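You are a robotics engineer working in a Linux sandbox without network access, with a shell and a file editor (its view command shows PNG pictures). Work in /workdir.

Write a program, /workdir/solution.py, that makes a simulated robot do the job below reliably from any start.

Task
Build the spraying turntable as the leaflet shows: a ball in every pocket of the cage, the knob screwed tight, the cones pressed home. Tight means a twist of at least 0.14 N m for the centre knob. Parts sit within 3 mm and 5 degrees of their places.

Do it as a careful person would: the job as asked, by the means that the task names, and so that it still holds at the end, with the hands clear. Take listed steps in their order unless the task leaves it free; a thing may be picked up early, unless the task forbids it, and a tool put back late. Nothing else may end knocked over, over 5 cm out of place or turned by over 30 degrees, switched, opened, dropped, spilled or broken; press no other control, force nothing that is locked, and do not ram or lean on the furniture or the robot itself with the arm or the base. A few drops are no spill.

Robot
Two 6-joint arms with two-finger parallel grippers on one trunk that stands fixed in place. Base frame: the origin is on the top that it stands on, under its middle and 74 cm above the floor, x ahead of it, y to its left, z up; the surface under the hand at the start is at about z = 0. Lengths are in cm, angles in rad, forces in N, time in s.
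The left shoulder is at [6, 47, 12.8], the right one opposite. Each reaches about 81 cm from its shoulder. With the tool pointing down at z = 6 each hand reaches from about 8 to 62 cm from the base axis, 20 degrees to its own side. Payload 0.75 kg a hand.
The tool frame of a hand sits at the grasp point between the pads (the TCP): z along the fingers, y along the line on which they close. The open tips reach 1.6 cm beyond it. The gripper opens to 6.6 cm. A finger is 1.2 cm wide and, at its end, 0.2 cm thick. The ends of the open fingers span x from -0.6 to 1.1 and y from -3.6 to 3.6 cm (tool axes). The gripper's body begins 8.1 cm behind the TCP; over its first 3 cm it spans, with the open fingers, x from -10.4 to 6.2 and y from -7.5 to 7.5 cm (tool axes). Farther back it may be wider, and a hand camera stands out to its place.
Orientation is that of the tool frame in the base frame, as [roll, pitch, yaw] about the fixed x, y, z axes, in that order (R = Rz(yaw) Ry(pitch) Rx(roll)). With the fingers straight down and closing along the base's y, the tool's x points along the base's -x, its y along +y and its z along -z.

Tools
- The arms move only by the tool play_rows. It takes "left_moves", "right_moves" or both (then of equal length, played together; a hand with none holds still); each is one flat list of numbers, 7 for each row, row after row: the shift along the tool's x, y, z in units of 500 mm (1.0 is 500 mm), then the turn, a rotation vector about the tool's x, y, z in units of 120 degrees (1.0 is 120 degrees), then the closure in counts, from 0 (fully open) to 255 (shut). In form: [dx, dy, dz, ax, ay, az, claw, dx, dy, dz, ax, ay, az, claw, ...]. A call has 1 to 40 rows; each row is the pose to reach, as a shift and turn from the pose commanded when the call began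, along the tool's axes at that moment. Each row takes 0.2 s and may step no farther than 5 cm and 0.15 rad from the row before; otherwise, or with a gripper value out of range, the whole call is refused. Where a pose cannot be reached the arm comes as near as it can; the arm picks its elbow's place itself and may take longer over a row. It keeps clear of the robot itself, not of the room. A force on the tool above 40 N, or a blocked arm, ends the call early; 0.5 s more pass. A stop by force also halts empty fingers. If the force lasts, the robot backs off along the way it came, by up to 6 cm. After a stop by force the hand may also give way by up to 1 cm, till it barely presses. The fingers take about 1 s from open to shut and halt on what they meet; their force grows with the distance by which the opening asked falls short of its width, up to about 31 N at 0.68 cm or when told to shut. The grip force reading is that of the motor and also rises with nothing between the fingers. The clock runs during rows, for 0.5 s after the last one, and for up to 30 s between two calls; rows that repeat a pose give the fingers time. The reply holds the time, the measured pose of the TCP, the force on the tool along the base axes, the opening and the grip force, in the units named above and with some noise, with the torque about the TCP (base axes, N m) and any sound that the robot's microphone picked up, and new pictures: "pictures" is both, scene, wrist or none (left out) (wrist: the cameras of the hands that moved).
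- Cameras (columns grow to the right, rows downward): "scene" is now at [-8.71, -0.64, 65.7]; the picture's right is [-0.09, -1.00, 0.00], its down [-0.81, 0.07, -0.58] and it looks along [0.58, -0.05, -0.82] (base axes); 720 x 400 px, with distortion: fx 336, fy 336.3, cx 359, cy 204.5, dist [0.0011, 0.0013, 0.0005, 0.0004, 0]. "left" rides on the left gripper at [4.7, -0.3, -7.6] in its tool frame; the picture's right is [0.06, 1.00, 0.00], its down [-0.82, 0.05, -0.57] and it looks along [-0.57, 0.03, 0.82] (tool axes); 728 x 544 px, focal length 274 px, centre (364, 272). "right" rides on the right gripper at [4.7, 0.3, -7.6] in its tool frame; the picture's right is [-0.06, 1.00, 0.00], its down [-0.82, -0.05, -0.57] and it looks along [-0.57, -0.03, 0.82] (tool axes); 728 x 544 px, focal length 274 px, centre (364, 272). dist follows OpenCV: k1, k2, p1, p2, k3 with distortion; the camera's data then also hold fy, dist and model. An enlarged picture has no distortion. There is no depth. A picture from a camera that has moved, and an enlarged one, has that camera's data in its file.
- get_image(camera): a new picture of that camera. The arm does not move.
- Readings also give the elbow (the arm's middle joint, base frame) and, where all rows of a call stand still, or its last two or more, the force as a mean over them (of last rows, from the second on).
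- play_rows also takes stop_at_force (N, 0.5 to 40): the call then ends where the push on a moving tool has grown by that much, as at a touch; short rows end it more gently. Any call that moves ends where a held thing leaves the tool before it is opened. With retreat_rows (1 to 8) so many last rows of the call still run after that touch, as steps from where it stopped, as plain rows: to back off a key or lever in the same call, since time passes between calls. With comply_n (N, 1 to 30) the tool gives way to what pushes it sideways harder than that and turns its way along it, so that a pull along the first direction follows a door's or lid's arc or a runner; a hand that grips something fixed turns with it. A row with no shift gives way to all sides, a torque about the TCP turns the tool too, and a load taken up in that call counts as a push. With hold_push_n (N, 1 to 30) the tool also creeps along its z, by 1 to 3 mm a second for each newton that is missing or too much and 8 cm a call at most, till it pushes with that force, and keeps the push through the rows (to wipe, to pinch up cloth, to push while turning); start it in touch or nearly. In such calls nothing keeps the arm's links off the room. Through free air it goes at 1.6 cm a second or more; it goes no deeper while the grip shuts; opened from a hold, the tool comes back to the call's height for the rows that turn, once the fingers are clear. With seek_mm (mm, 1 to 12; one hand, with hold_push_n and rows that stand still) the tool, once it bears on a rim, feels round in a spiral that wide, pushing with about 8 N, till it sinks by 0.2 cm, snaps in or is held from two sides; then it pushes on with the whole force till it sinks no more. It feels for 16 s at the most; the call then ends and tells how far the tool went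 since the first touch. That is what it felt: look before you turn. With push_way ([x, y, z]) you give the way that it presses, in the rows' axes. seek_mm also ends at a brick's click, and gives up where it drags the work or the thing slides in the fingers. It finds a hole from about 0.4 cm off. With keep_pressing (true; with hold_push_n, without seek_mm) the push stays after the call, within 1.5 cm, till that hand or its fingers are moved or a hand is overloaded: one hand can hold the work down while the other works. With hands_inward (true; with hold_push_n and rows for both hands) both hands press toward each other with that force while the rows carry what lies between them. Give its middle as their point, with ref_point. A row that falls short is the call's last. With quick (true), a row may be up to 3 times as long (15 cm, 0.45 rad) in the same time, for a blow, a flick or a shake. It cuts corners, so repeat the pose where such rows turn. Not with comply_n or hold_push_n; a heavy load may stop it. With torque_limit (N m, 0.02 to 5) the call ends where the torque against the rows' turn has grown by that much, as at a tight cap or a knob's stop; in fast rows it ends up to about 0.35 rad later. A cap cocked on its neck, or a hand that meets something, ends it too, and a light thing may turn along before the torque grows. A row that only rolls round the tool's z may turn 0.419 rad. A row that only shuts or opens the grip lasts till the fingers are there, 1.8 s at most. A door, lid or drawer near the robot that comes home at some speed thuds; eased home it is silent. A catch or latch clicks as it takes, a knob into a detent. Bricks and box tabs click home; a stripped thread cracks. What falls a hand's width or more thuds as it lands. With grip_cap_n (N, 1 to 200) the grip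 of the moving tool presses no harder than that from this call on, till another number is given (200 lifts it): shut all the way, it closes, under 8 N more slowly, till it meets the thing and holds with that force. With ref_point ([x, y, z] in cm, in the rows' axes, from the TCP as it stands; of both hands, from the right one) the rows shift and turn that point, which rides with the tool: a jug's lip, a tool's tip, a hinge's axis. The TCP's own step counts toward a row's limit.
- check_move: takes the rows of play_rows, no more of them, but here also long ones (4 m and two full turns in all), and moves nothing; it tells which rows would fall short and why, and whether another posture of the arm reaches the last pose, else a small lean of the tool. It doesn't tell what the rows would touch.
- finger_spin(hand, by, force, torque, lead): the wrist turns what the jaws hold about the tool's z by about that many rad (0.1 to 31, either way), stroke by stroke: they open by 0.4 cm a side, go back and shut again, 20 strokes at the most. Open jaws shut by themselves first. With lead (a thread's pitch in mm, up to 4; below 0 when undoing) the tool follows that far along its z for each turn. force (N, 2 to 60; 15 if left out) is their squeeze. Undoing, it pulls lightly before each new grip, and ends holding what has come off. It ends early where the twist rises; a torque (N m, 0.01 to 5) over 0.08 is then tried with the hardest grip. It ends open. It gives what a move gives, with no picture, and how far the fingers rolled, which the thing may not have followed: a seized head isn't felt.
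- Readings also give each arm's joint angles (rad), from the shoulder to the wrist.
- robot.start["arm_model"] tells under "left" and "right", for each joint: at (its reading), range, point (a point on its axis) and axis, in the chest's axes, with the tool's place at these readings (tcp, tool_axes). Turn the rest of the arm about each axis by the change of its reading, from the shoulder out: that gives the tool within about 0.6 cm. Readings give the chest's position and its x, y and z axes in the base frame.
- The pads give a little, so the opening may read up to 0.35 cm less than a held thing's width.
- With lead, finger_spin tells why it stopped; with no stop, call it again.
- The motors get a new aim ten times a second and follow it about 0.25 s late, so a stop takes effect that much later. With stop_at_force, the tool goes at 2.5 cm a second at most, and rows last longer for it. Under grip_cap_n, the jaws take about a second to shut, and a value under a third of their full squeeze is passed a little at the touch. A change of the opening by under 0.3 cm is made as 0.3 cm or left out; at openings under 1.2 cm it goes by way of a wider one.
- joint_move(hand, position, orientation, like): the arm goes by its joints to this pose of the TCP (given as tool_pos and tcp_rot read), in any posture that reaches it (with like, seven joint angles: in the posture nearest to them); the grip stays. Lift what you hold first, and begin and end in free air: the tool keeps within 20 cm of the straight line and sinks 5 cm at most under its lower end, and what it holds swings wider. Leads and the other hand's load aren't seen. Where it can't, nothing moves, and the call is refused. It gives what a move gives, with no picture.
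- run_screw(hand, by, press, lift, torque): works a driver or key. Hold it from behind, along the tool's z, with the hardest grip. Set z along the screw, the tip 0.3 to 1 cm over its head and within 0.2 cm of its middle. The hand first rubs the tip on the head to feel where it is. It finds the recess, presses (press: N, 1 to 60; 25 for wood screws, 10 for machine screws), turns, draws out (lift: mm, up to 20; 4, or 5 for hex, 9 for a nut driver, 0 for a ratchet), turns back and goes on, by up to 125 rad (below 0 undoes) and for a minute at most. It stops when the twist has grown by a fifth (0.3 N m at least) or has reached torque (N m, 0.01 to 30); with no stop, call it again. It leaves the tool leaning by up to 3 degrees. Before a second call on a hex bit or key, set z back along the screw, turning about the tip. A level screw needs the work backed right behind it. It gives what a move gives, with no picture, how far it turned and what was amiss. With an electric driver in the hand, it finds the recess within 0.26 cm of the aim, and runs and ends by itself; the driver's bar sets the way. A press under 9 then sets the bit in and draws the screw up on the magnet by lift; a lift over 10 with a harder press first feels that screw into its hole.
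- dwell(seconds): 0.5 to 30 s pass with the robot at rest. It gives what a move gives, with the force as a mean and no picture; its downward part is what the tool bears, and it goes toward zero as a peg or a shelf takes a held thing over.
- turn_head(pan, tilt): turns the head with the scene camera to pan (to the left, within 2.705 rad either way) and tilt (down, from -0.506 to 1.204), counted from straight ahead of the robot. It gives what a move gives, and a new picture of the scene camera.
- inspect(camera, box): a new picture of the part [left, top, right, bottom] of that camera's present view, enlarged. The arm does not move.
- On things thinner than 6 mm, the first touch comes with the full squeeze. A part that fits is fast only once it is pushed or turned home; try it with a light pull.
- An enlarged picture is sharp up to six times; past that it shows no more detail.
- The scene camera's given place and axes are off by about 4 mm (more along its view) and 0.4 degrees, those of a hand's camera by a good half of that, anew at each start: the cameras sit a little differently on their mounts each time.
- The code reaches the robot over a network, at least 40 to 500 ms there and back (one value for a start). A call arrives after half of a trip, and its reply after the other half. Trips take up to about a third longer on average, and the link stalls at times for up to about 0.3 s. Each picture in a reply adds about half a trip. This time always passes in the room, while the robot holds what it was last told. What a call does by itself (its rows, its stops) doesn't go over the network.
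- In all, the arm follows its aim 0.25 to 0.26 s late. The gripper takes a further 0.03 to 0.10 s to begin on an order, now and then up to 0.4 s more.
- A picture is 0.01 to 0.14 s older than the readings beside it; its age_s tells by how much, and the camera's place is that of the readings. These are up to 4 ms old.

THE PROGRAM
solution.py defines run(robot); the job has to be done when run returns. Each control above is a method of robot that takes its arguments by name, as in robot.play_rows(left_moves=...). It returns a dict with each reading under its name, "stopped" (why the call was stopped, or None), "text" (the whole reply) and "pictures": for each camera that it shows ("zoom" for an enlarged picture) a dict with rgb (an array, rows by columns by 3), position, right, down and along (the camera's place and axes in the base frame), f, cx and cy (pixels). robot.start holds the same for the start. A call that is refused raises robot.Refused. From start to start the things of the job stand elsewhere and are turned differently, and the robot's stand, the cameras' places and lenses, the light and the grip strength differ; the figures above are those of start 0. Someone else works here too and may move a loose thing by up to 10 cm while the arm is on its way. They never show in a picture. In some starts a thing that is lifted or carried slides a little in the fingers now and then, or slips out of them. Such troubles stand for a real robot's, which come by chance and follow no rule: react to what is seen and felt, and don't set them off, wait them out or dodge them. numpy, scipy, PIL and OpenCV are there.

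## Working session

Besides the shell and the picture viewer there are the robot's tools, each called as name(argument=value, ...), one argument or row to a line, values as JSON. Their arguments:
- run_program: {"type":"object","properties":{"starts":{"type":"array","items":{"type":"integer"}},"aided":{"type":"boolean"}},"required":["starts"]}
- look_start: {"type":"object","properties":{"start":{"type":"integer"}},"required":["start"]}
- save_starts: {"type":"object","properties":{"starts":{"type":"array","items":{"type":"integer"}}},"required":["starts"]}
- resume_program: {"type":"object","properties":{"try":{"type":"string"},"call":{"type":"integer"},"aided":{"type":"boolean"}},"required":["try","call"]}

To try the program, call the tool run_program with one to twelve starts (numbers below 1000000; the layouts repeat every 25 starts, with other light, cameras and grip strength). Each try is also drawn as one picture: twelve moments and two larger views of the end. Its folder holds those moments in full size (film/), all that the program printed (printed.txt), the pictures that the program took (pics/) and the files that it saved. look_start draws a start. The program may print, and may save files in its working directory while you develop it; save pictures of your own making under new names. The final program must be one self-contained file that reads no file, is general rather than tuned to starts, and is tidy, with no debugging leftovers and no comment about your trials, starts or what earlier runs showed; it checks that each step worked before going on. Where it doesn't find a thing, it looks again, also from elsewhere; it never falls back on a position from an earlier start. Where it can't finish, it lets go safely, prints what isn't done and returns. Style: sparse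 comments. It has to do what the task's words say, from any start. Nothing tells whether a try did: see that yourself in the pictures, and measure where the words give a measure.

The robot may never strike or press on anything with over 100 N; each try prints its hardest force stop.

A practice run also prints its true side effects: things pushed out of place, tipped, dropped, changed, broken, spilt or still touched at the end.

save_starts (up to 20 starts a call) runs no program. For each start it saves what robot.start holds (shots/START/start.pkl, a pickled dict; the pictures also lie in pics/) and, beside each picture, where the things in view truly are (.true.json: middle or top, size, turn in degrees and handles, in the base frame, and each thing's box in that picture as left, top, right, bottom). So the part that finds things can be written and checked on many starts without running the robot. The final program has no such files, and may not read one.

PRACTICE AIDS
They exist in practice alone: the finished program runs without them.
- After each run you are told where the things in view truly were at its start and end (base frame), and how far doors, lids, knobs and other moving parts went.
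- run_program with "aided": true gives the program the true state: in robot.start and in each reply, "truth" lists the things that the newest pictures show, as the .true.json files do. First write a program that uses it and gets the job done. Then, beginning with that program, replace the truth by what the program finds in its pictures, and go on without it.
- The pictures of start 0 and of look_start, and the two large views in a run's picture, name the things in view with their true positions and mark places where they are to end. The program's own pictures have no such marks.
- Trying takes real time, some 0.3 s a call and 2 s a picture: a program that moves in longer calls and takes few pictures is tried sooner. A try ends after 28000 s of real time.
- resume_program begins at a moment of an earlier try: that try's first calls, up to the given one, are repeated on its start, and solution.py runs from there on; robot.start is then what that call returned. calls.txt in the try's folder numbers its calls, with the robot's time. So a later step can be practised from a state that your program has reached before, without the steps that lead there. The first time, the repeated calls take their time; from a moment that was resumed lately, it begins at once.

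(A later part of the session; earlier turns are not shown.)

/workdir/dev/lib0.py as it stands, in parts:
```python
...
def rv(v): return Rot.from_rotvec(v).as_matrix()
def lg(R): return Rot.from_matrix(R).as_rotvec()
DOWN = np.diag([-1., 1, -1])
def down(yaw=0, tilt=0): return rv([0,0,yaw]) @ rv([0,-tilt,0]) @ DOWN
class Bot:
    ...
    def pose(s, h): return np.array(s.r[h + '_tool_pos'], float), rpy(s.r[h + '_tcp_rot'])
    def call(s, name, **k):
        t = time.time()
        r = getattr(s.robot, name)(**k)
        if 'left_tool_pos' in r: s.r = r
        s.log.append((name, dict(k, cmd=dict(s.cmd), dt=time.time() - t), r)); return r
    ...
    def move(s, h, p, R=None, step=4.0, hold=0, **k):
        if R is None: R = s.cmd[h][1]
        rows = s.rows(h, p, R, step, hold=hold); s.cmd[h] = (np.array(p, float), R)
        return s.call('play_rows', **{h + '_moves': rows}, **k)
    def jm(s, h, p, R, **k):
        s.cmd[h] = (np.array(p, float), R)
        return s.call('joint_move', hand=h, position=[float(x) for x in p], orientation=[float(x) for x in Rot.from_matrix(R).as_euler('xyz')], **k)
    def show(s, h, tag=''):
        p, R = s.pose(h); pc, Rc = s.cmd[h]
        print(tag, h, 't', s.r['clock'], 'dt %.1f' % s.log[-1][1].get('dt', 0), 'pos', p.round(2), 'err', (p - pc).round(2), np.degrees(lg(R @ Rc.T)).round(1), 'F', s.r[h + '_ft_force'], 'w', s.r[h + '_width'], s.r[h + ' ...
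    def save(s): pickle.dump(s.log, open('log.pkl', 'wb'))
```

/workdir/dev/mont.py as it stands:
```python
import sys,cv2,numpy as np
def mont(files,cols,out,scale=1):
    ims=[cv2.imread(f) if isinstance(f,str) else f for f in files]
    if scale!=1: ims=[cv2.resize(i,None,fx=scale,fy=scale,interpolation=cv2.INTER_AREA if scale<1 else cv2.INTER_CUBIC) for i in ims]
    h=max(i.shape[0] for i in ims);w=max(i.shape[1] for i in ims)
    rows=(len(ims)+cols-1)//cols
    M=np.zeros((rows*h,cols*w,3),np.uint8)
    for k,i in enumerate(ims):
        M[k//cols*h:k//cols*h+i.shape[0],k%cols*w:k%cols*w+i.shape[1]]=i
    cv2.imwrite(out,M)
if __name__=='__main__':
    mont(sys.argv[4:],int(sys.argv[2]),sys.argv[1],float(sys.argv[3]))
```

```bash
cd /workdir && python3 - <<'E'
import pickle,numpy as np,cv2,sys
sys.path.insert(0,'dev')
from mont import mont
np.set_printoptions(suppress=True,linewidth=200)
for s in range(0,25,2):
    st=pickle.load(open(f'shots/{s}/start.pkl','rb')); P=st['pictures']
    print(s,P['scene']['position'],P['scene']['f'],P['scene']['dist'][:2],P['left']['f'],P['right']['f'],'dist' in P['left'],P['left']['rgb'].shape,P['scene']['rgb'].shape,st['left_tool_pos'],st['right_tool_pos'],st['head pan, tilt'])
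ims=[]
for s in (0,1,3,4,5,9,13,17,20,21,23,24):
    ims.append(cv2.imread(f'shots/{s}/pics/000_right.png'))
mont(ims,4,'dev/m1.png',0.5)
E
```

```text
0 [-8.71 -0.64 65.7 ] 336.0 [0.0011 0.0013] 273.7 273.7 False (544, 728, 3) (400, 720, 3) [36.9, 19.44, 21.38] [33.42, -11.23, 24.51] [-0.087, 0.955]
2 [-10.21  -2.03  64.5 ] 245.9 [0.0011 0.0013] 273.7 273.7 False (544, 728, 3) (400, 720, 3) [34.44, 7.48, 21.17] [29.65, -19.17, 25.42] [-0.337, 1.133]
4 [-10.19  -2.73  64.75] 322.7 [0.0011 0.0013] 273.7 273.7 False (544, 728, 3) (400, 720, 3) [32.75, 12.97, 21.33] [32.14, -14.48, 24.02] [-0.44, 1.093]
6 [-9.42  0.68 64.93] 312.4 [0.0011 0.0013] 273.7 273.7 False (544, 728, 3) (400, 720, 3) [38.29, 41.4, 29.34] [28.81, -2.17, 25.54] [0.103, 1.065]
8 [-8.74 -0.23 65.64] 259.7 [0.0011 0.0013] 273.7 273.7 False (544, 728, 3) (400, 720, 3) [29.51, 29.65, 29.01] [28.55, -3.62, 21.22] [-0.031, 0.963]
10 [-9.06  0.17 65.27] 283.8 [0.0011 0.0013] 273.7 273.7 False (544, 728, 3) (400, 720, 3) [30.56, 28.64, 30.41] [28.57, -3.97, 21.22] [0.024, 1.014]
12 [-9.42 -0.88 64.96] 337.2 [0.0011 0.0013] 273.7 273.7 False (544, 728, 3) (400, 720, 3) [29.27, 35.07, 25.75] [28.85, 1.08, 21.17] [-0.133, 1.061]
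14 [-8.63 -1.05 65.86] 329.8 [0.0011 0.0013] 273.7 273.7 False (544, 728, 3) (400, 720, 3) [32.2, 14.35, 21.33] [34.05, -9.19, 21.26] [-0.141, 0.934]
16 [-9.68 -1.35 64.8 ] 315.6 [0.0011 0.0013] 273.7 273.7 False (544, 728, 3) (400, 720, 3) [31.03, 28.0, 32.67] [35.15, -3.32, 21.17] [-0.209, 1.086]
18 [-9.58 -3.08 65.48] 245.9 [0.0011 0.0013] 273.7 273.7 False (544, 728, 3) (400, 720, 3) [32.83, 12.87, 24.79] [32.99, -12.42, 21.26] [-0.447, 0.986]
20 [-9.23  0.41 65.1 ] 286.2 [0.0011 0.0013] 273.7 273.7 False (544, 728, 3) (400, 720, 3) [29.67, 29.5, 33.44] [28.91, -0.28, 21.18] [0.059, 1.04]
22 [-9.02 -1.15 65.42] 278.3 [0.0011 0.0013] 273.7 273.7 False (544, 728, 3) (400, 720, 3) [30.47, 28.68, 28.59] [28.89, -0.47, 21.14] [-0.164, 0.993]
24 [-8.91  0.36 65.45] 289.5 [0.0011 0.0013] 273.7 273.7 False (544, 728, 3) (400, 720, 3) [28.7, 20.73, 30.78] [28.73, -2.84, 26.29] [0.051, 0.99]
```

View /workdir/dev/m1.png

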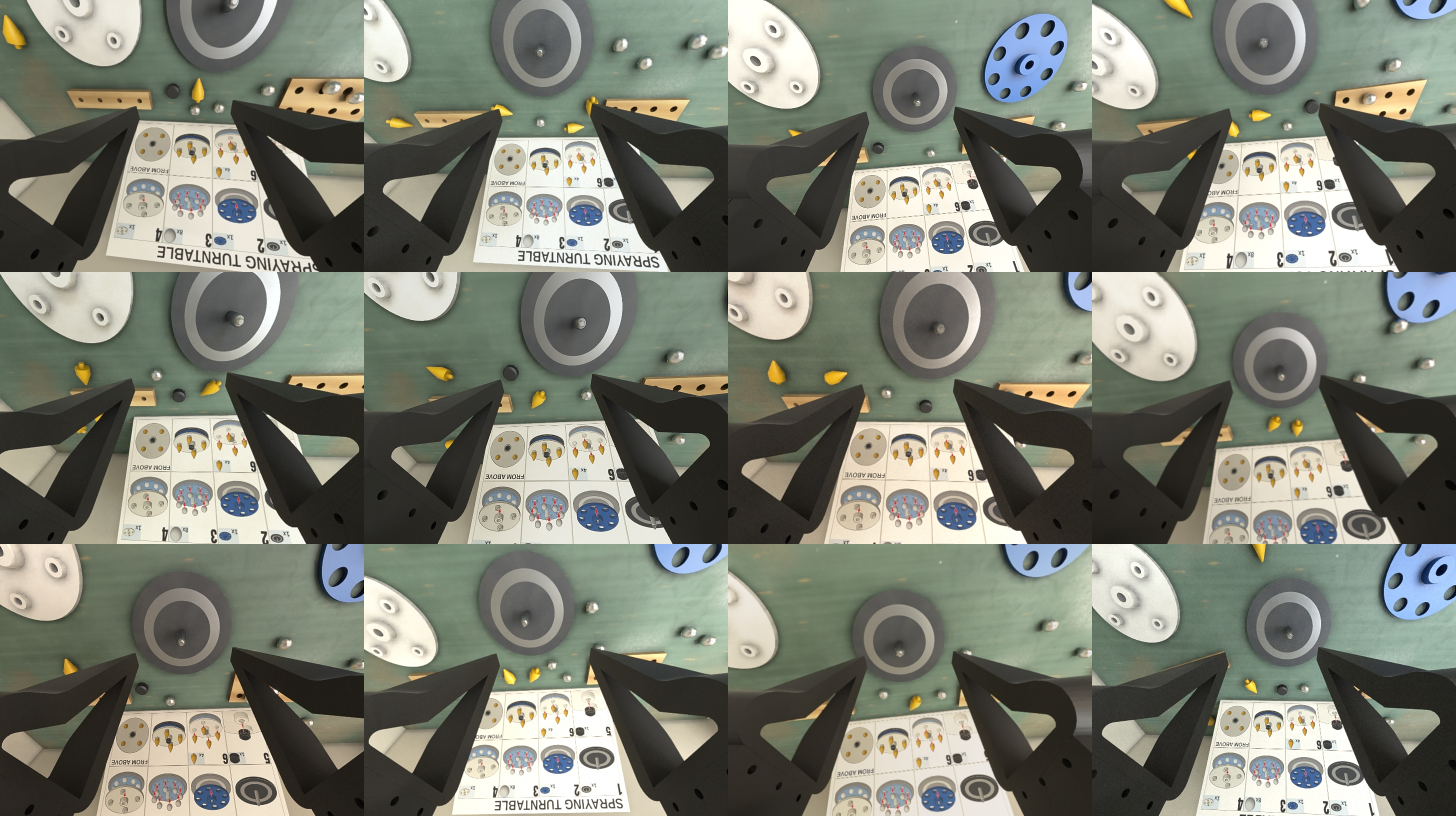

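```bash
cd /workdir && cat > dev/vis.py <<'E'
import cv2
import numpy as np
from scipy.spatial.transform import Rotation

X, Y, Z = np.eye(3)


def turn(v):
    return Rotation.from_rotvec(v).as_matrix()


def rotvec(R):
    return Rotation.from_matrix(R[:3, :3]).as_rotvec()


def frame(p=(0, 0, 0), R=np.eye(3)):
    T = np.eye(4)
    T[:3, :3], T[:3, 3] = R[:3, :3], p
    return T


def inv(T):
    return frame(-T[:3, :3].T @ T[:3, 3], T[:3, :3].T)


def apply(T, points):
    return np.asarray(points, float) @ T[:3, :3].T + T[:3, 3]


def unit(v):
    return v / (np.linalg.norm(v, axis=-1, keepdims=True) + 1e-12)


def twist(T):
    return np.r_[T[:3, 3], rotvec(T)]


class Body:
    """A pose to be estimated, with a prior spread (cm, rad) along its own axes."""

    def __init__(self, T, spread=(0,) * 6, parent=None):
        self.T, self.prior, self.parent = T.copy(), T.copy(), parent
        self.spread = np.array(spread, float)

    def world(self):
        return self.T if self.parent is None else self.parent.world() @ self.T

    def chain(self):
        return [self] + (self.parent.chain() if self.parent else [])


class View:
    """A picture and the body that carries its camera."""

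    def __init__(self, pic, carrier=None):
        rgb = np.ascontiguousarray(pic['rgb'])
        self.f, self.c = pic['f'], np.array([pic['cx'], pic['cy']], float)
        if 'dist' in pic:
            K = np.array([[self.f, 0, self.c[0]], [0, pic.get('fy', self.f), self.c[1]], [0, 0, 1]])
            square = K.copy()
            square[1, 1] = self.f
            rgb = cv2.undistort(rgb, K, np.array(pic['dist'], float), None, square)
        self.c -= 0.5
        self.rgb = cv2.GaussianBlur(rgb.astype(np.float32), (0, 0), 0.7)
        self.size = np.array(rgb.shape[1::-1])
        axes = Rotation.from_matrix(np.array([pic['right'], pic['down'], pic['along']]).T)
        self.body = Body(frame(pic['position'], axes.as_matrix()), parent=carrier)

    def project(self, points):
        q = apply(inv(self.body.world()), points)
        return q[..., :2] / np.maximum(q[..., 2:], 1e-3) * self.f + self.c

    def eye(self):
        return self.body.world()[:3, 3]

    def ray(self, uv):
        d = (np.asarray(uv, float) - self.c) / self.f
        return unit(np.concatenate([d, np.ones_like(d[..., :1])], -1)) @ self.body.world()[:3, :3].T

    def on_level(self, uv, z):
        d = self.ray(uv)
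        return self.eye() + d * (z - self.eye()[2]) / d[..., 2:]

    def inside(self, uv, margin=0):
        return ((uv >= margin) & (uv <= self.size - 1 - margin)).all(-1)

    def sample(self, uv):
        flat = uv.reshape(-1, uv.shape[-2], 2).astype(np.float32)
        out = cv2.remap(self.rgb, flat, None, cv2.INTER_LINEAR, borderMode=cv2.BORDER_REPLICATE)
        return out.reshape(uv.shape[:-1] + (3,))


class Shape:
    """A part as cone frustums (x, y, z0, r0, z1, r1) and the edges that show on it.

    rims: (x, y, z, r, cue) circles; outline: cue of the silhouette, or None.
    A cue weighs r, g, b so that the sum falls across the edge, going outward.
    """

    def __init__(self, solids, rims=(), outline=None, outlined=None):
        self.solids, self.rims, self.outline = np.array(solids, float), rims, outline
        self.outlined = self.solids[:outlined]

    def hides(self, eye, points, start=0.0):
        x, y, z0, r0, z1, r1 = self.solids.T[:, :, None]
        d = eye - points
        dz = np.where(abs(d[:, 2]) < 1e-9, 1e-9, d[:, 2])
        a, b = (z0 - points[:, 2]) / dz, (z1 - points[:, 2]) / dz
        lo, hi = np.maximum(np.minimum(a, b), start), np.minimum(np.maximum(a, b), 1)
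        slope = (r1 - r0) / (z1 - z0)
        px, py, r, dr = points[:, 0] - x, points[:, 1] - y, r0 + slope * (points[:, 2] - z0), slope * dz
        qa = d[:, 0] ** 2 + d[:, 1] ** 2 - dr ** 2
        qb = px * d[:, 0] + py * d[:, 1] - r * dr
        qc = px ** 2 + py ** 2 - r ** 2
        mid = np.clip(-qb / np.where(abs(qa) < 1e-9, 1e-9, qa), lo, np.maximum(lo, hi))
        least = np.min([(qa * t + 2 * qb) * t + qc for t in (lo, mid, hi)], 0)
        return ((hi > lo) & (least < 0)).any(0)

    def edges(self, eye, spacing):
        """Visible edge points, their tangents, outward directions and cues."""
        def ring(x, y, z, r):
            a = np.linspace(0, 2 * np.pi, int(np.clip(2 * np.pi * r / spacing, 12, 160)), False)
            out = np.c_[np.cos(a), np.sin(a), 0 * a]
            return [x, y, z] + r * out, np.cross(Z, out), out

        found = []
        for x, y, z, r, cue in self.rims:
            P, T, N = ring(x, y, z, r)
            keep = ~self.hides(eye, P + 0.02 * Z)
            found.append((P[keep], T[keep], N[keep], np.tile(cue, (keep.sum(), 1))))
        if self.outline is not None:
            parts = []
            for x, y, z, r in {(s[0], s[1], *s[k:k + 2]) for s in self.outlined for k in (2, 4)}:
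                parts.append(ring(x, y, z, r))
            for x, y, z0, r0, z1, r1 in self.outlined:
                e = eye - [x, y, z0]
                cos = (r0 + (r1 - r0) / (z1 - z0) * e[2]) / (np.hypot(*e[:2]) + 1e-9)
                for side in (-1, 1) if abs(cos) < 1 else ():
                    a = np.arctan2(e[1], e[0]) + side * np.arccos(cos)
                    out = np.array([np.cos(a), np.sin(a), 0])
                    A, B = [x, y, z0] + r0 * out, [x, y, z1] + r1 * out
                    n = max(1, int(np.linalg.norm(B - A) / spacing))
                    t = (np.arange(n)[:, None] + 0.5) / n
                    parts.append((A + t * (B - A), np.tile(unit(B - A), (n, 1)), np.tile(out, (n, 1))))
            P, T, N = (np.concatenate(a) for a in zip(*parts))
            across = unit(np.cross(T, eye - P))
            across *= np.sign((across * N).sum(1))[:, None]
            keep = ~self.hides(eye, P + 0.01 * across, -9.0)
            found.append((P[keep], T[keep], across[keep], np.tile(self.outline, (keep.sum(), 1))))
        return [np.concatenate(a) for a in zip(*found)]


def trace(view, shape, body, reach, blockers=(), floor=4.0):
    """Find the picture's edges near the shape's: points, normals and offsets in pixels."""
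    W = body.world()
    eye = view.eye()
    distance = np.linalg.norm(eye - W[:3, 3])
    P, T, N, cue = shape.edges(apply(inv(W), eye), 4 * distance / view.f)
    world = apply(W, P)
    uv = view.project(world)
    tangent = unit(view.project(apply(W, P + 0.01 * T)) - uv)
    normal = tangent[:, ::-1] * [1, -1]
    normal *= np.sign(((view.project(apply(W, P + 0.01 * N)) - uv) * normal).sum(1))[:, None]
    keep = view.inside(uv, 4)
    for other, at in blockers:
        back = inv(at.world())
        keep &= ~other.hides(apply(back, eye), apply(back, world))
    P, uv, tangent, normal, cue = (a[keep] for a in (P, uv, tangent, normal, cue))
    if not len(P):
        return P, uv, normal, np.zeros(0), 0
    s = np.arange(-reach - 1.5, reach + 1.6, 0.5)
    line = uv[:, None] + s[:, None] * normal[:, None]
    colour = sum(view.sample(line + k * tangent[:, None]) for k in (-1.2, 0, 1.2)) / 3
    value = (colour * cue[:, None]).sum(2)
    fall = value[:, :-4] - value[:, 4:]
    a, b, c = fall[:, :-2], fall[:, 1:-1], fall[:, 2:]
    s = s[3:-3]
    score = np.where((b >= a) & (b > c) & (b > floor), np.sqrt(abs(b)), 0) * np.exp(-0.5 * (s / reach) ** 2)
    rows, best = np.arange(len(P)), score.argmax(1)
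    a, b, c = a[rows, best], b[rows, best], c[rows, best]
    offset = s[best] + 0.25 * (a - c) / np.minimum(a - 2 * b + c, -1e-6)
    ok = score[rows, best] > 0
    return P[ok], (uv + offset[:, None] * normal)[ok], normal[ok], offset[ok], len(P)


def fit(sights, reaches=(10, 6, 3, 2, 2)):
    """Move all free bodies till the shapes lie on the edges of the pictures.

    A sight is (view, shape, body, blockers). Gives each one's count and share of edge points that agree.
    """
    bodies = []
    for view, _, body, *_ in sights:
        bodies += [b for b in body.chain() + view.body.chain() if b.spread.any() and b not in bodies]
    spread = np.concatenate([b.spread for b in bodies]) if bodies else np.zeros(0)
    for reach in reaches:
        traces = [trace(view, shape, body, reach, *rest) for view, shape, body, *rest in sights]
        for scale in (reach / 2, reach / 3, reach / 4):
            away = np.concatenate([twist(inv(b.prior) @ b.T) for b in bodies]) / np.maximum(spread, 1e-9)
            H, g, quality = np.eye(len(spread)), -away * (spread > 0), []
            for (view, _, body, *_), (P, uv, normal, _, total) in zip(sights, traces):
                world, C = apply(body.world(), P), view.body.world()
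                q = apply(inv(C), world)
                error = ((uv - view.project(world)) * normal).sum(1)
                grad = np.c_[normal, -(normal * q[:, :2]).sum(1) / q[:, 2]] * view.f / q[:, 2:] @ C[:3, :3].T
                J = np.zeros((len(P), len(spread)))
                for k, b in enumerate(bodies):
                    sign = (b in body.chain()) - (b in view.body.chain())
                    if sign:
                        B = b.world()
                        J[:, 6 * k:6 * k + 6] = sign * np.c_[grad @ B[:3, :3], np.cross(world - B[:3, 3], grad) @ B[:3, :3]]
                J *= spread
                w = 1 / (1 + (error / scale) ** 2) ** 2 / (2 * scale) ** 2
                H += J.T @ (J * w[:, None])
                g += J.T @ (w * error)
                good = int((abs(error) < 1).sum())
                quality.append((good, good / max(total, 1)))
            step = np.linalg.solve(H, g) * spread
            for b, d in zip(bodies, step.reshape(-1, 6)):
                b.T = b.T @ frame(d[:3], turn(d[3:]))
    for b, d in zip(bodies, (np.sqrt(np.diag(np.linalg.inv(H))) * spread).reshape(-1, 6)):
        b.doubt = d
    return quality


def draw(view, items, scale=1):
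    im = np.clip(view.rgb, 0, 255).astype(np.uint8)[..., ::-1]
    im = cv2.resize(im, None, fx=scale, fy=scale, interpolation=cv2.INTER_CUBIC)
    for shape, body, *rest in items:
        W = body.world()
        P = shape.edges(apply(inv(W), view.eye()), 4 * np.linalg.norm(view.eye() - W[:3, 3]) / view.f)[0]
        for u in (view.project(apply(W, P)) + .5) * scale - .5:
            if abs(u).max() < 1e4: cv2.circle(im, tuple(int(x * 16) for x in u), 12, (0, 0, 255), -1, cv2.LINE_AA, 4)
    return im
E
cat > solution.py <<'E'
import sys; sys.path.insert(0,'/workdir/dev')
from lib0 import *
def run(robot):
    b = Bot(robot)
    def zoom(h, P, half):
        pic = b.r['pictures'][h]; d = np.array(P) - pic['position']
        u = pic['cx'] + pic['f'] * d @ pic['right'] / (d @ pic['along']); v = pic['cy'] + pic['f'] * d @ pic['down'] / (d @ pic['along'])
        r = b.r
        b.call('inspect', camera=h, box=[int(max(0,u-half)), int(max(0,v-half*.75)), int(min(727,u+half)), int(min(543,v+half*.75))]); b.r = r
    try:
        b.jm('right', [39,-47,22], down(0)); b.jm('left', [39,47,22], down(0))
        h='right'
        # side views of cone, knob, post, platter
        for p,y,t,P,half in (([38,-33,10],0.0,0,[38.2,-32.9,1.1],110),([37,-33,7],0.0,0.7,[38.2,-32.9,1.1],110),([44,-8,12],0.0,0.0,[47.7,-8.1,1.3],110),([46,-8,7],0.0,0.3,[47.7,-8.1,1.3],110),
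                             ([46,-8,14],1.0,0.3,[47.7,-8.1,1.3],110),([30,-6,14],1.0,0.5,[32,-1,5],110),([29,-6,8.5],1.0,0.9,[32,-1,5.5],130),([30,-6,14],1.0,0.5,[32,-1,5],110),
                             ([20,-27,14],1.0,0.0,[19.8,-27.3,2],130),([19,-28,7],1.0,0.0,[19.8,-27.3,2],130),([20,-25,7],1.0,0.6,[19.8,-27.3,2],150),([20,-25,18],1.0,0.0,[19.8,-27.3,2],150)):
            b.move(h,p,down(y,t),hold=1,pictures='wrist'); zoom(h,P,half)
        b.move(h,[32,-1,14],down(1.0),hold=1,pictures='wrist')
        for y in (1.8,2.6,3.4,3.9,2.6,1.0,0.2,-0.6,-1.4,-1.9,-0.6):
            b.move(h,[32,-1,14],rv([0,0,y])@DOWN,hold=1,pictures='wrist')
        b.move(h,[32,-10,16],down(0),hold=1,pictures='both')
        for y in (0,1.57):
            b.move(h,[32,-10,16],down(y),hold=1)
            b.call('inspect',camera='scene',box=[290,20,500,190])
        b.move(h,[32,-10,16],down(1.57,0.9),hold=1)
        b.call('inspect',camera='scene',box=[320,50,530,220])
        b.move(h,[39,-47,22],down(0))
        h='left'
        for p,y,t,P,half in (([48,9,14],-0.6,0,[49.7,8.7,.9],110),([49,9,6],-0.6,0,[49.7,8.7,.9],100),([48,9.5,7],-0.6,0.5,[49.7,8.7,.9],100),([40,20,18],-0.6,0,[39.6,25.9,1.3],110),([24,30,14],-0.6,0,[23.7,30.4,2],150),([24,30,7],-0.6,0,[23.7,30.4,2],150),([25,28,7],-0.8,0.6,[23.7,30.4,2],150),([25,28,17],-0.8,0.0,[23.7,30.4,2],150)):
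            b.move(h,p,down(y,t),hold=1,pictures='wrist'); zoom(h,P,half)
        b.move(h,[32,1,14],down(-1),hold=1); b.show(h)
        f=open('steps.txt','w'); 
        for ax in range(3):
            for d in [.1]*8+[-.1]*14+[.1]*6:
                p=b.cmd[h][0].copy(); p[ax]+=d
                b.move(h,p); print(ax,p.round(2),b.pose(h)[0].round(2),np.degrees(lg(b.pose(h)[1]@b.cmd[h][1].T)).round(2),b.r[h+'_ft_force'],file=f)
        f.close()
    finally:
        b.save()
E
```

```text
(no output)
```

run_program(
  starts=[11],
)

```text
start 11: the program ran to its end; ended at 157 s after 147 calls; force stops 0; side effects: none; picture: runs/005_start11/film.png
truly, at the start (base frame, cm): ball cage middle [23.7, 30.4, 1.2], turned 147.0 degrees; turntable platter middle [19.8, -27.3, 1.4], turned -37.0 degrees; steel ball middle [39.6, 25.9, 1.3], turned 23.0 degrees; steel ball middle [51.7, 26.0, 2.5], turned -61.0 degrees; steel ball middle [57.4, 30.9, 1.3], turned 174.0 degrees; steel ball middle [34.1, 14.6, 1.3], turned 118.0 degrees; steel ball middle [43.7, 42.6, 1.3], turned -162.0 degrees; steel ball middle [44.9, 37.0, 1.3], turned 30.0 degrees; steel ball middle [44.4, 22.0, 2.5], turned 13.0 degrees; steel ball middle [38.7, 33.1, 1.3], turned 6.0 degrees; centre knob middle [49.7, 8.7, 0.9], turned -86.0 degrees; paint cone middle [47.7, -8.1, 1.3], turned 85.0 degrees; paint cone middle [55.8, -30.8, 1.3], turned -116.0 degrees; paint cone middle [47.7, -0.5, 1.3], turned 147.0 degrees; paint cone middle [38.2, -32.9, 1.1], turned 60.0 degrees; copper knob middle [44.0, 53.3, 2.2], turned 90.0 degrees
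truly, at the end (base frame, cm): ball cage middle [23.7, 30.4, 1.2], turned 147.0 degrees; turntable platter middle [19.8, -27.3, 1.4], turned -37.0 degrees; steel ball middle [39.6, 25.9, 1.3], turned 23.0 degrees; steel ball middle [57.4, 30.9, 1.3], turned 174.0 degrees; steel ball middle [34.1, 14.6, 1.3], turned 118.0 degrees; steel ball middle [43.7, 42.6, 1.3], turned -162.0 degrees; steel ball middle [44.9, 37.0, 1.3], turned 30.0 degrees; steel ball middle [44.4, 22.0, 2.5], turned 13.0 degrees; steel ball middle [38.7, 33.1, 1.3], turned 6.0 degrees; centre knob middle [40.9, 8.1, 0.9], turned -83.0 degrees; paint cone middle [47.7, -8.1, 1.3], turned 85.0 degrees; paint cone middle [55.8, -30.8, 1.3], turned -116.0 degrees; paint cone middle [47.7, -0.5, 1.3], turned 147.0 degrees; paint cone middle [38.2, -32.9, 1.1], turned 60.0 degrees; turntable base middle [30.4, -4.4, 3.8], turned -90.0 degrees; ball board middle [47.5, 23.0, 0.6], turned -90.0 degrees
 left t 86.0 dt 1.0 pos [32.05  1.06 12.97] err [ 0.05  0.06 -1.03] [1.2 0.7 0.4] F [-6.5, 11.9, -2.7] w 6.6 0.1 None
```

```bash
cd /workdir; d=$(ls -d runs/* | tail -1); echo $d; cat $d/steps.txt; cd $d/pics; ls *zoom.png | wc -l; python3 /workdir/dev/mont.py /workdir/dev/m1.png 3 0.66 $(ls *_zoom.png | sed -n '1,4p;6,7p;10,11p;17p'); python3 /workdir/dev/mont.py /workdir/dev/m2.png 2 1 $(ls *_zoom.png | sed -n '13,15p;22p')
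```

```text
runs/005_start11
0 [32.1  1.  14. ] [32.06  1.05 12.98] [1.13 0.69 0.37] [-4.9, 8.7, -2.1]
0 [32.2  1.  14. ] [32.08  1.04 13.  ] [1.07 0.66 0.31] [-6.1, 11.8, -2.9]
0 [32.3  1.  14. ] [32.1   1.04 12.95] [1.17 0.73 0.31] [-5.8, 10.6, -2.9]
0 [32.4  1.  14. ] [32.25  1.03 13.  ] [1.07 0.66 0.31] [-7.2, 11.5, -3.3]
0 [32.5  1.  14. ] [32.36  1.02 12.95] [1.07 0.66 0.31] [-7.1, 11.9, -3.6]
0 [32.6  1.  14. ] [32.5   1.08 12.98] [1.07 0.66 0.31] [-7.5, 11.3, -2.3]
0 [32.7  1.  14. ] [32.51  1.08 12.99] [1.07 0.66 0.31] [-7.2, 10.9, -2.6]
0 [32.8  1.  14. ] [32.53  1.06 13.03] [1.07 0.66 0.31] [-7.4, 11.5, -3.3]
0 [32.7  1.  14. ] [32.53  1.06 13.03] [1.07 0.66 0.31] [-5.1, 9.8, -2.1]
0 [32.6  1.  14. ] [32.53  1.06 13.02] [1.07 0.66 0.31] [-2.7, 2.4, 0.0]
0 [32.5  1.  14. ] [32.53  1.07 13.01] [1.17 0.73 0.31] [1.8, -3.9, 2.4]
0 [32.4  1.  14. ] [32.47  1.16 12.88] [1.36 0.85 0.31] [2.9, -5.0, 2.6]
0 [32.3  1.  14. ] [32.42  1.16 12.84] [1.41 0.88 0.19] [3.2, -5.7, 3.5]
0 [32.2  1.  14. ] [32.32  1.2  12.6 ] [1.57 1.05 0.2 ] [6.1, -9.0, 3.5]
0 [32.1  1.  14. ] [32.21  1.16 12.5 ] [1.74 1.01 0.19] [5.2, -9.2, 2.7]
0 [32.  1. 14.] [32.08  1.12 12.44] [1.83 1.07 0.19] [6.0, -8.9, 2.2]
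0 [31.9  1.  14. ] [32.08  1.11 12.44] [1.74 1.01 0.19] [4.7, -8.1, 2.0]
0 [31.8  1.  14. ] [32.    1.21 12.25] [1.97 1.17 0.31] [7.1, -12.4, 2.8]
0 [31.7  1.  14. ] [31.86  1.14 12.18] [2.07 1.23 0.31] [5.6, -9.8, 1.6]
0 [31.6  1.  14. ] [31.75  1.16 12.06] [2.17 1.29 0.31] [7.3, -13.4, 2.4]
0 [31.5  1.  14. ] [31.69  1.1  12.06] [2.17 1.29 0.31] [8.0, -13.4, 1.7]
0 [31.4  1.  14. ] [31.61  1.07 12.06] [2.07 1.23 0.31] [7.8, -13.3, 1.3]
0 [31.5  1.  14. ] [31.56  1.14 11.93] [2.26 1.35 0.31] [7.2, -11.1, 1.0]
0 [31.6  1.  14. ] [31.56  1.14 11.94] [2.26 1.35 0.31] [7.2, -11.5, 1.5]
0 [31.7  1.  14. ] [31.57  1.12 11.98] [2.17 1.29 0.31] [-1.5, 1.9, -3.4]
0 [31.8  1.  14. ] [31.74  1.07 12.22] [1.88 1.11 0.37] [-3.0, 4.7, -3.4]
0 [31.9  1.  14. ] [31.74  1.07 12.24] [1.88 1.11 0.37] [0.2, 0.8, -2.2]
0 [32.  1. 14.] [31.78  1.08 12.23] [1.88 1.11 0.37] [-1.1, 2.2, -3.5]
1 [32.   1.1 14. ] [31.82  1.1  12.24] [1.78 1.04 0.42] [-1.4, 2.1, -2.6]
1 [32.   1.2 14. ] [31.85  1.26 12.07] [2.07 1.23 0.37] [5.1, -11.0, 0.3]
1 [32.   1.3 14. ] [31.95  1.31 12.09] [2.07 1.23 0.31] [6.9, -11.6, 1.0]
1 [32.   1.4 14. ] [31.91  1.4  11.88] [2.31 1.38 0.31] [8.5, -14.7, 1.3]
1 [32.   1.5 14. ] [31.88  1.47 11.75] [2.5  1.51 0.31] [8.5, -15.5, 2.2]
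1 [32.   1.6 14. ] [31.84  1.55 11.69] [2.5  1.51 0.31] [8.5, -15.5, 1.0]
1 [32.   1.7 14. ] [31.91  1.63 11.76] [2.41 1.45 0.31] [6.8, -13.5, 0.5]
1 [32.   1.8 14. ] [31.88  1.72 11.72] [2.41 1.45 0.31] [8.1, -14.5, 1.1]
1 [32.   1.7 14. ] [31.9   1.74 11.73] [2.41 1.45 0.31] [4.6, -9.3, -0.4]
1 [32.   1.6 14. ] [31.93  1.7  11.81] [2.31 1.38 0.31] [0.5, 1.6, -4.3]
1 [32.   1.5 14. ] [31.95  1.63 11.99] [2.07 1.23 0.31] [-1.1, 3.8, -4.3]
1 [32.   1.4 14. ] [32.01  1.56 12.25] [1.88 1.1  0.31] [-2.7, 5.1, -4.1]
1 [32.   1.3 14. ] [32.01  1.55 12.27] [1.88 1.1  0.31] [-2.8, 5.2, -3.7]
1 [32.   1.2 14. ] [32.1   1.41 12.8 ] [1.45 0.82 0.31] [-5.5, 8.8, -3.6]
1 [32.   1.1 14. ] [32.05  1.37 12.81] [1.4  0.79 0.19] [-4.7, 8.6, -3.2]
1 [32.  1. 14.] [32.08  1.3  12.95] [1.21 0.67 0.19] [-5.6, 11.2, -2.8]
1 [32.   0.9 14. ] [32.13  1.21 12.97] [1.21 0.67 0.19] [-6.4, 11.3, -2.7]
1 [32.   0.8 14. ] [32.18  1.03 13.02] [1.16 0.64 0.31] [-6.5, 13.0, -2.6]
1 [32.   0.7 14. ] [32.15  0.93 13.09] [1.16 0.64 0.31] [-6.1, 11.3, -2.8]
1 [32.   0.6 14. ] [32.09  0.82 13.03] [1.2  0.67 0.31] [-6.8, 13.3, -2.9]
1 [32.   0.5 14. ] [32.09  0.81 13.06] [1.2  0.67 0.31] [-6.6, 11.2, -3.4]
1 [32.   0.4 14. ] [32.17  0.65 12.98] [1.2  0.67 0.31] [-5.7, 11.6, -3.4]
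1 [32.   0.5 14. ] [32.17  0.64 12.98] [1.2  0.67 0.31] [-2.6, 5.5, 0.3]
1 [32.   0.6 14. ] [32.17  0.64 12.97] [1.2  0.67 0.31] [-2.0, 5.1, -0.4]
1 [32.   0.7 14. ] [32.16  0.66 12.94] [1.2  0.67 0.31] [2.6, -4.9, 2.3]
1 [32.   0.8 14. ] [32.07  0.81 12.51] [1.73 1.01 0.31] [5.4, -8.3, 1.9]
1 [32.   0.9 14. ] [32.04  0.91 12.31] [1.97 1.17 0.31] [5.8, -10.6, 2.5]
1 [32.  1. 14.] [32.01  0.97 12.15] [2.07 1.23 0.31] [8.1, -12.1, 2.5]
2 [32.   1.  14.1] [32.   1.  12.1] [2.07 1.23 0.31] [2.6, -4.4, -1.4]
2 [32.   1.  14.2] [32.    1.01 12.12] [2.12 1.26 0.31] [-0.4, -0.1, -3.6]
2 [32.   1.  14.3] [31.99  1.05 12.15] [2.18 1.16 0.31] [2.2, -4.0, -3.3]
2 [32.   1.  14.4] [31.97  1.13 12.2 ] [2.47 1.35 0.3 ] [-0.5, 0.6, -4.6]
2 [32.   1.  14.5] [31.97  1.1  12.29] [2.37 1.29 0.3 ] [-1.7, 1.3, -3.9]
2 [32.   1.  14.6] [31.96  1.12 12.34] [2.37 1.29 0.3 ] [-0.3, 0.0, -4.0]
2 [32.   1.  14.7] [31.95  1.13 12.37] [2.37 1.29 0.3 ] [0.1, -0.7, -4.1]
2 [32.   1.  14.8] [31.92  1.2  12.42] [2.57 1.41 0.25] [0.4, -0.5, -4.6]
2 [32.   1.  14.7] [31.93  1.19 12.47] [2.47 1.35 0.3 ] [-0.1, 0.9, -3.7]
2 [32.   1.  14.6] [31.93  1.15 12.5 ] [2.47 1.35 0.3 ] [2.0, -4.0, -1.1]
2 [32.   1.  14.5] [31.96  1.12 12.51] [2.28 1.23 0.31] [6.6, -11.3, 1.6]
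2 [32.   1.  14.4] [31.97  1.1  12.52] [2.23 1.19 0.31] [5.7, -9.7, 1.4]
2 [32.   1.  14.3] [31.99  1.08 12.49] [2.07 1.23 0.31] [6.3, -12.6, 2.2]
2 [32.   1.  14.2] [32.    1.08 12.5 ] [2.07 1.23 0.31] [6.6, -11.3, 2.7]
2 [32.   1.  14.1] [32.01  1.05 12.26] [1.97 1.17 0.31] [6.7, -10.9, 2.9]
2 [32.  1. 14.] [31.99  1.06 12.17] [1.97 1.17 0.31] [6.7, -11.8, 2.3]
2 [32.   1.  13.9] [31.99  1.08 12.07] [2.07 1.23 0.31] [6.2, -11.9, 1.8]
2 [32.   1.  13.8] [31.99  1.08 12.08] [2.07 1.23 0.31] [6.2, -10.4, 2.1]
2 [32.   1.  13.7] [32.    1.06 12.08] [1.97 1.17 0.31] [5.6, -8.0, 2.6]
2 [32.   1.  13.6] [32.02  1.03 12.07] [1.83 1.07 0.31] [5.0, -9.1, 1.8]
2 [32.   1.  13.5] [31.99  1.11 11.71] [1.97 1.17 0.31] [6.3, -11.7, 2.1]
2 [32.   1.  13.4] [31.99  1.11 11.71] [1.97 1.17 0.31] [1.1, -4.0, -0.1]
2 [32.   1.  13.5] [32.    1.09 11.72] [1.97 1.17 0.31] [5.6, -10.6, 3.1]
2 [32.   1.  13.6] [32.    1.1  11.73] [1.97 1.17 0.31] [2.9, -4.6, -0.4]
2 [32.   1.  13.7] [31.98  1.15 11.75] [2.13 1.13 0.31] [-1.5, 1.4, -3.4]
2 [32.   1.  13.8] [31.95  1.15 11.9 ] [2.13 1.13 0.31] [-1.3, 3.1, -3.7]
2 [32.   1.  13.9] [31.97  1.12 12.  ] [2.13 1.13 0.31] [-1.6, 4.3, -4.0]
2 [32.  1. 14.] [32.    1.11 12.14] [1.97 1.17 0.31] [-2.0, 5.3, -4.0]
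23
```

View /workdir/dev/m1.png

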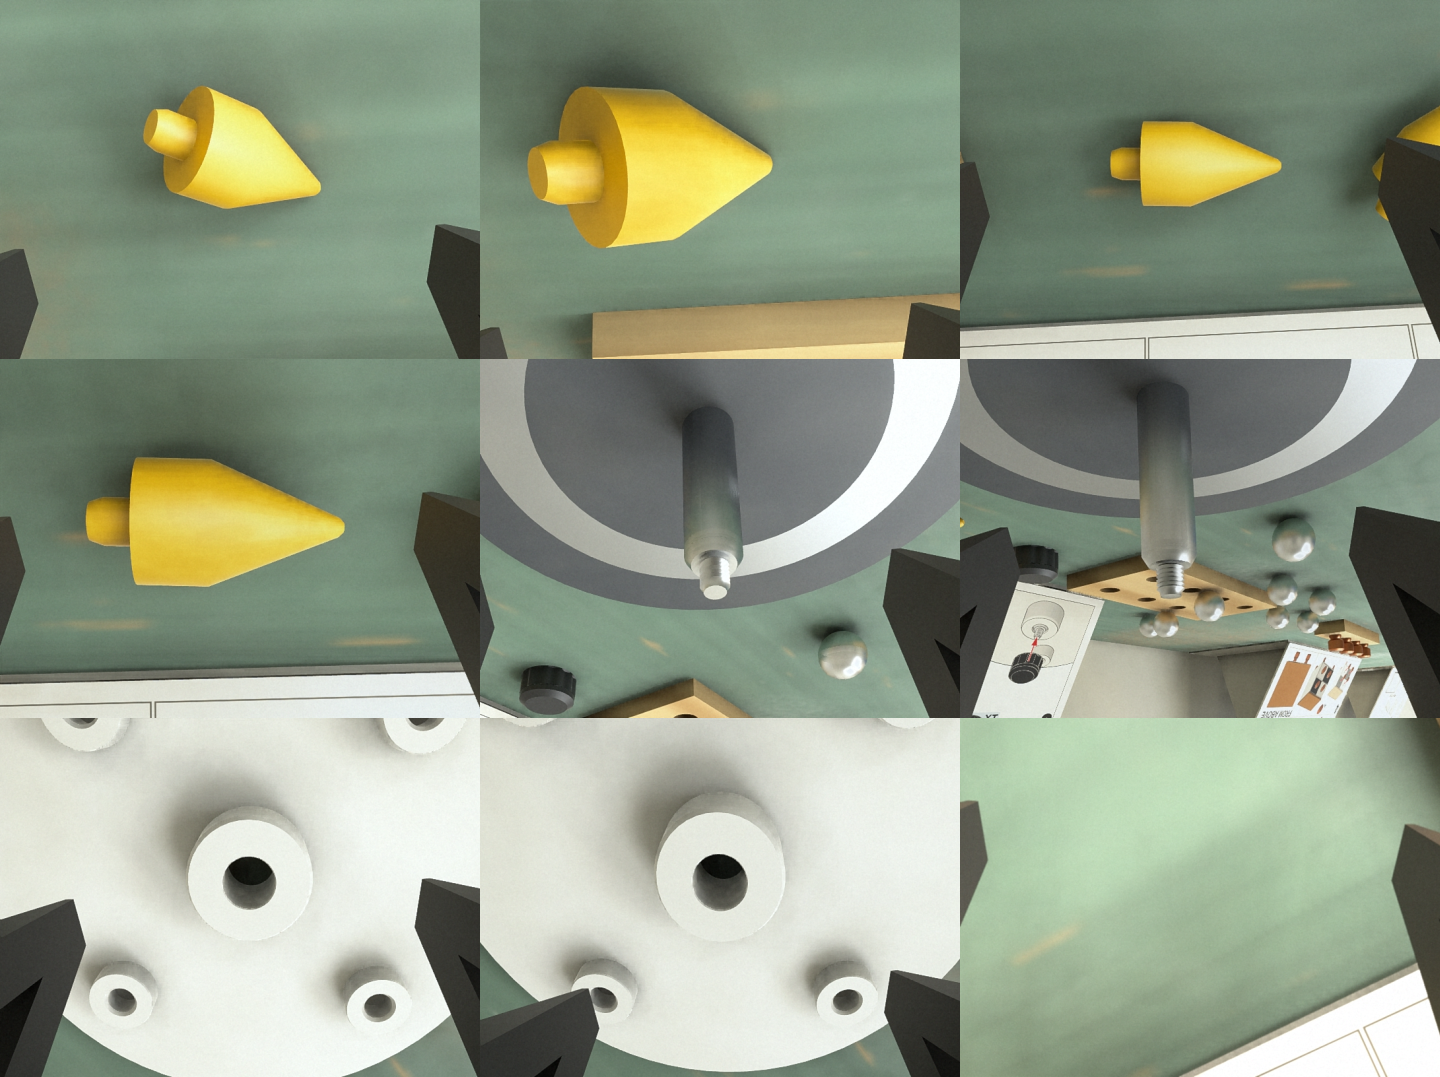

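View /workdir/dev/m2.png

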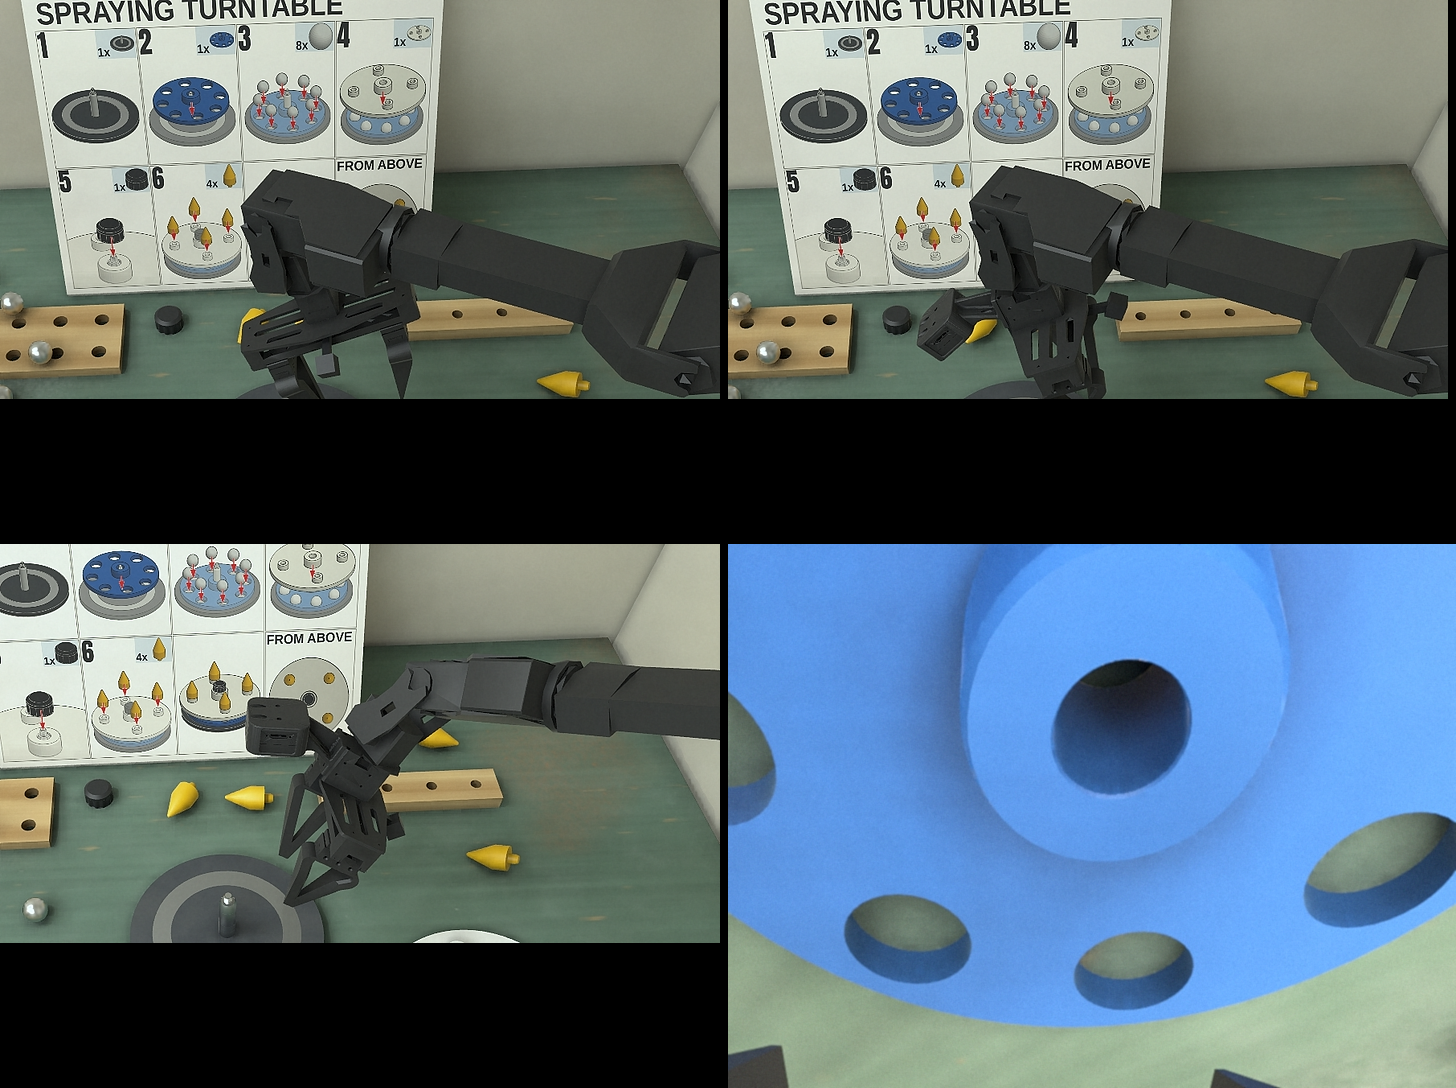

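```bash
cd /workdir && cat > dev/an2.py <<'E'
import sys,pickle; sys.path.insert(0,'/workdir/dev')
from vis import *
from mont import mont
from scipy.optimize import least_squares
np.set_printoptions(suppress=True,linewidth=200,precision=3)
L4=pickle.load(open('runs/004_start11/log.pkl','rb')); L5=pickle.load(open('runs/005_start11/log.pkl','rb'))
def tool(r,h): return frame(r[h+'_tool_pos'],Rotation.from_euler('xyz',r[h+'_tcp_rot']).as_matrix())
def pics(L):
    out=[]
    for i,(n,k,r) in enumerate(L):
        for c,p in r.get('pictures',{}).items():
            out.append((i,k.get('camera',c),c=='zoom',p,r))
    return out
LIGHT=np.ones(3)/3; BLUE=np.array([-.7,0,.7]); YEL=np.array([.4,.3,-.7]); GREEN=np.array([-1.2,2.4,-1.2])
def base(t):
    h,r1,r2=t
    return Shape([(0,0,0,9.5,h,9.5),(0,0,h,.75,6.3,.75),(0,0,6.3,.4,7.6,.4)],[(0,0,h,r1,-LIGHT),(0,0,h,r2,LIGHT),(0,0,h,9.5,-GREEN)])
def ring(n,r): return [(r*np.cos(a),r*np.sin(a)) for a in np.arange(n)*2*np.pi/n]
def cage(t):
    h,R,rp,rh,rb=t
    return Shape([(0,0,0,8.3,h,8.3),(0,0,h,rh,2.4,rh)],[(x,y,h,rp,-BLUE) for x,y in ring(8,R)]+[(0,0,2.4,rb,-BLUE),(0,0,h,8.3,BLUE),(0,0,2.4,rh,LIGHT)])
def platter(t):
    h,R,hs,rs,rp,rh,rb=t
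    return Shape([(0,0,0,9.8,h,9.8),(0,0,h,rh,2.7,rh)]+[(x,y,h,rs,hs,rs) for x,y in ring(4,R)],[(x,y,hs,rp,-LIGHT) for x,y in ring(4,R)]+[(x,y,hs,rs,LIGHT) for x,y in ring(4,R)]+[(0,0,2.7,rb,-LIGHT),(0,0,2.7,rh,LIGHT),(0,0,h,9.8,LIGHT)])
if __name__=='__main__':
    P4=pics(L4)
    ims=[]
    for (i,c,z,p,r),(sh,pos,yaw) in zip([q for q in P4 if q[2]],((base((1,5.5,7.2)),(30.4,-4.4,0),0),(cage((.8,6.3,1.35,2.1,.85)),(23.7,30.4,0),147),(platter((.9,6.6,1.9,1.15,.52,2.1,.85)),(19.8,-27.3,0),-37))):
        v=View(p); b=Body(frame(pos,turn(Z*np.radians(yaw))),[1,1,1,.05,.05,.5])
        for a in ([0] if yaw==0 else np.radians([0,22.5,45])):
            b=Body(frame(pos,turn(Z*(a+np.radians(yaw)))),[1,1,1,.05,.05,.5])
            q=fit([(v,sh,b)],(25,15,10,6,3,2)); print(q,b.T[:3,3],np.degrees(rotvec(b.T)),b.doubt)
            if a==0 or q[0][1]>best: best=q[0][1]; im=draw(v,[(sh,b)])
        ims.append(im)
    mont(ims,2,'dev/m1.png')
E
python3 dev/an2.py
```

```text
[(16, 0.03333333333333333)] [30.201 -4.923  0.001] [0.732 0.756 0.121] [0.363 0.05  0.557 0.016 0.016 0.48 ]
[(265, 0.4665492957746479)] [23.656 30.288 -0.093] [ -0.151   0.626 146.574] [0.009 0.036 0.051 0.002 0.002 0.002]
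[(160, 0.28169014084507044)] [23.672 30.3   -0.115] [  0.206   0.695 179.377] [0.029 0.028 0.055 0.002 0.002 0.006]
[(264, 0.4647887323943662)] [23.656 30.288 -0.093] [  -0.117   -0.697 -168.423] [0.031 0.02  0.051 0.002 0.002 0.002]
[(170, 0.4146341463414634)] [ 19.475 -27.339   0.182] [ -1.231  -1.214 -35.135] [0.295 0.037 0.514 0.003 0.003 0.344]
[(147, 0.35853658536585364)] [ 19.593 -27.415   0.144] [ -1.09    0.225 -15.883] [0.042 0.027 0.075 0.003 0.003 0.004]
[(244, 0.5951219512195122)] [ 19.66  -27.527   0.046] [-0.25   0.295  8.207] [0.019 0.025 0.048 0.002 0.002 0.003]
```

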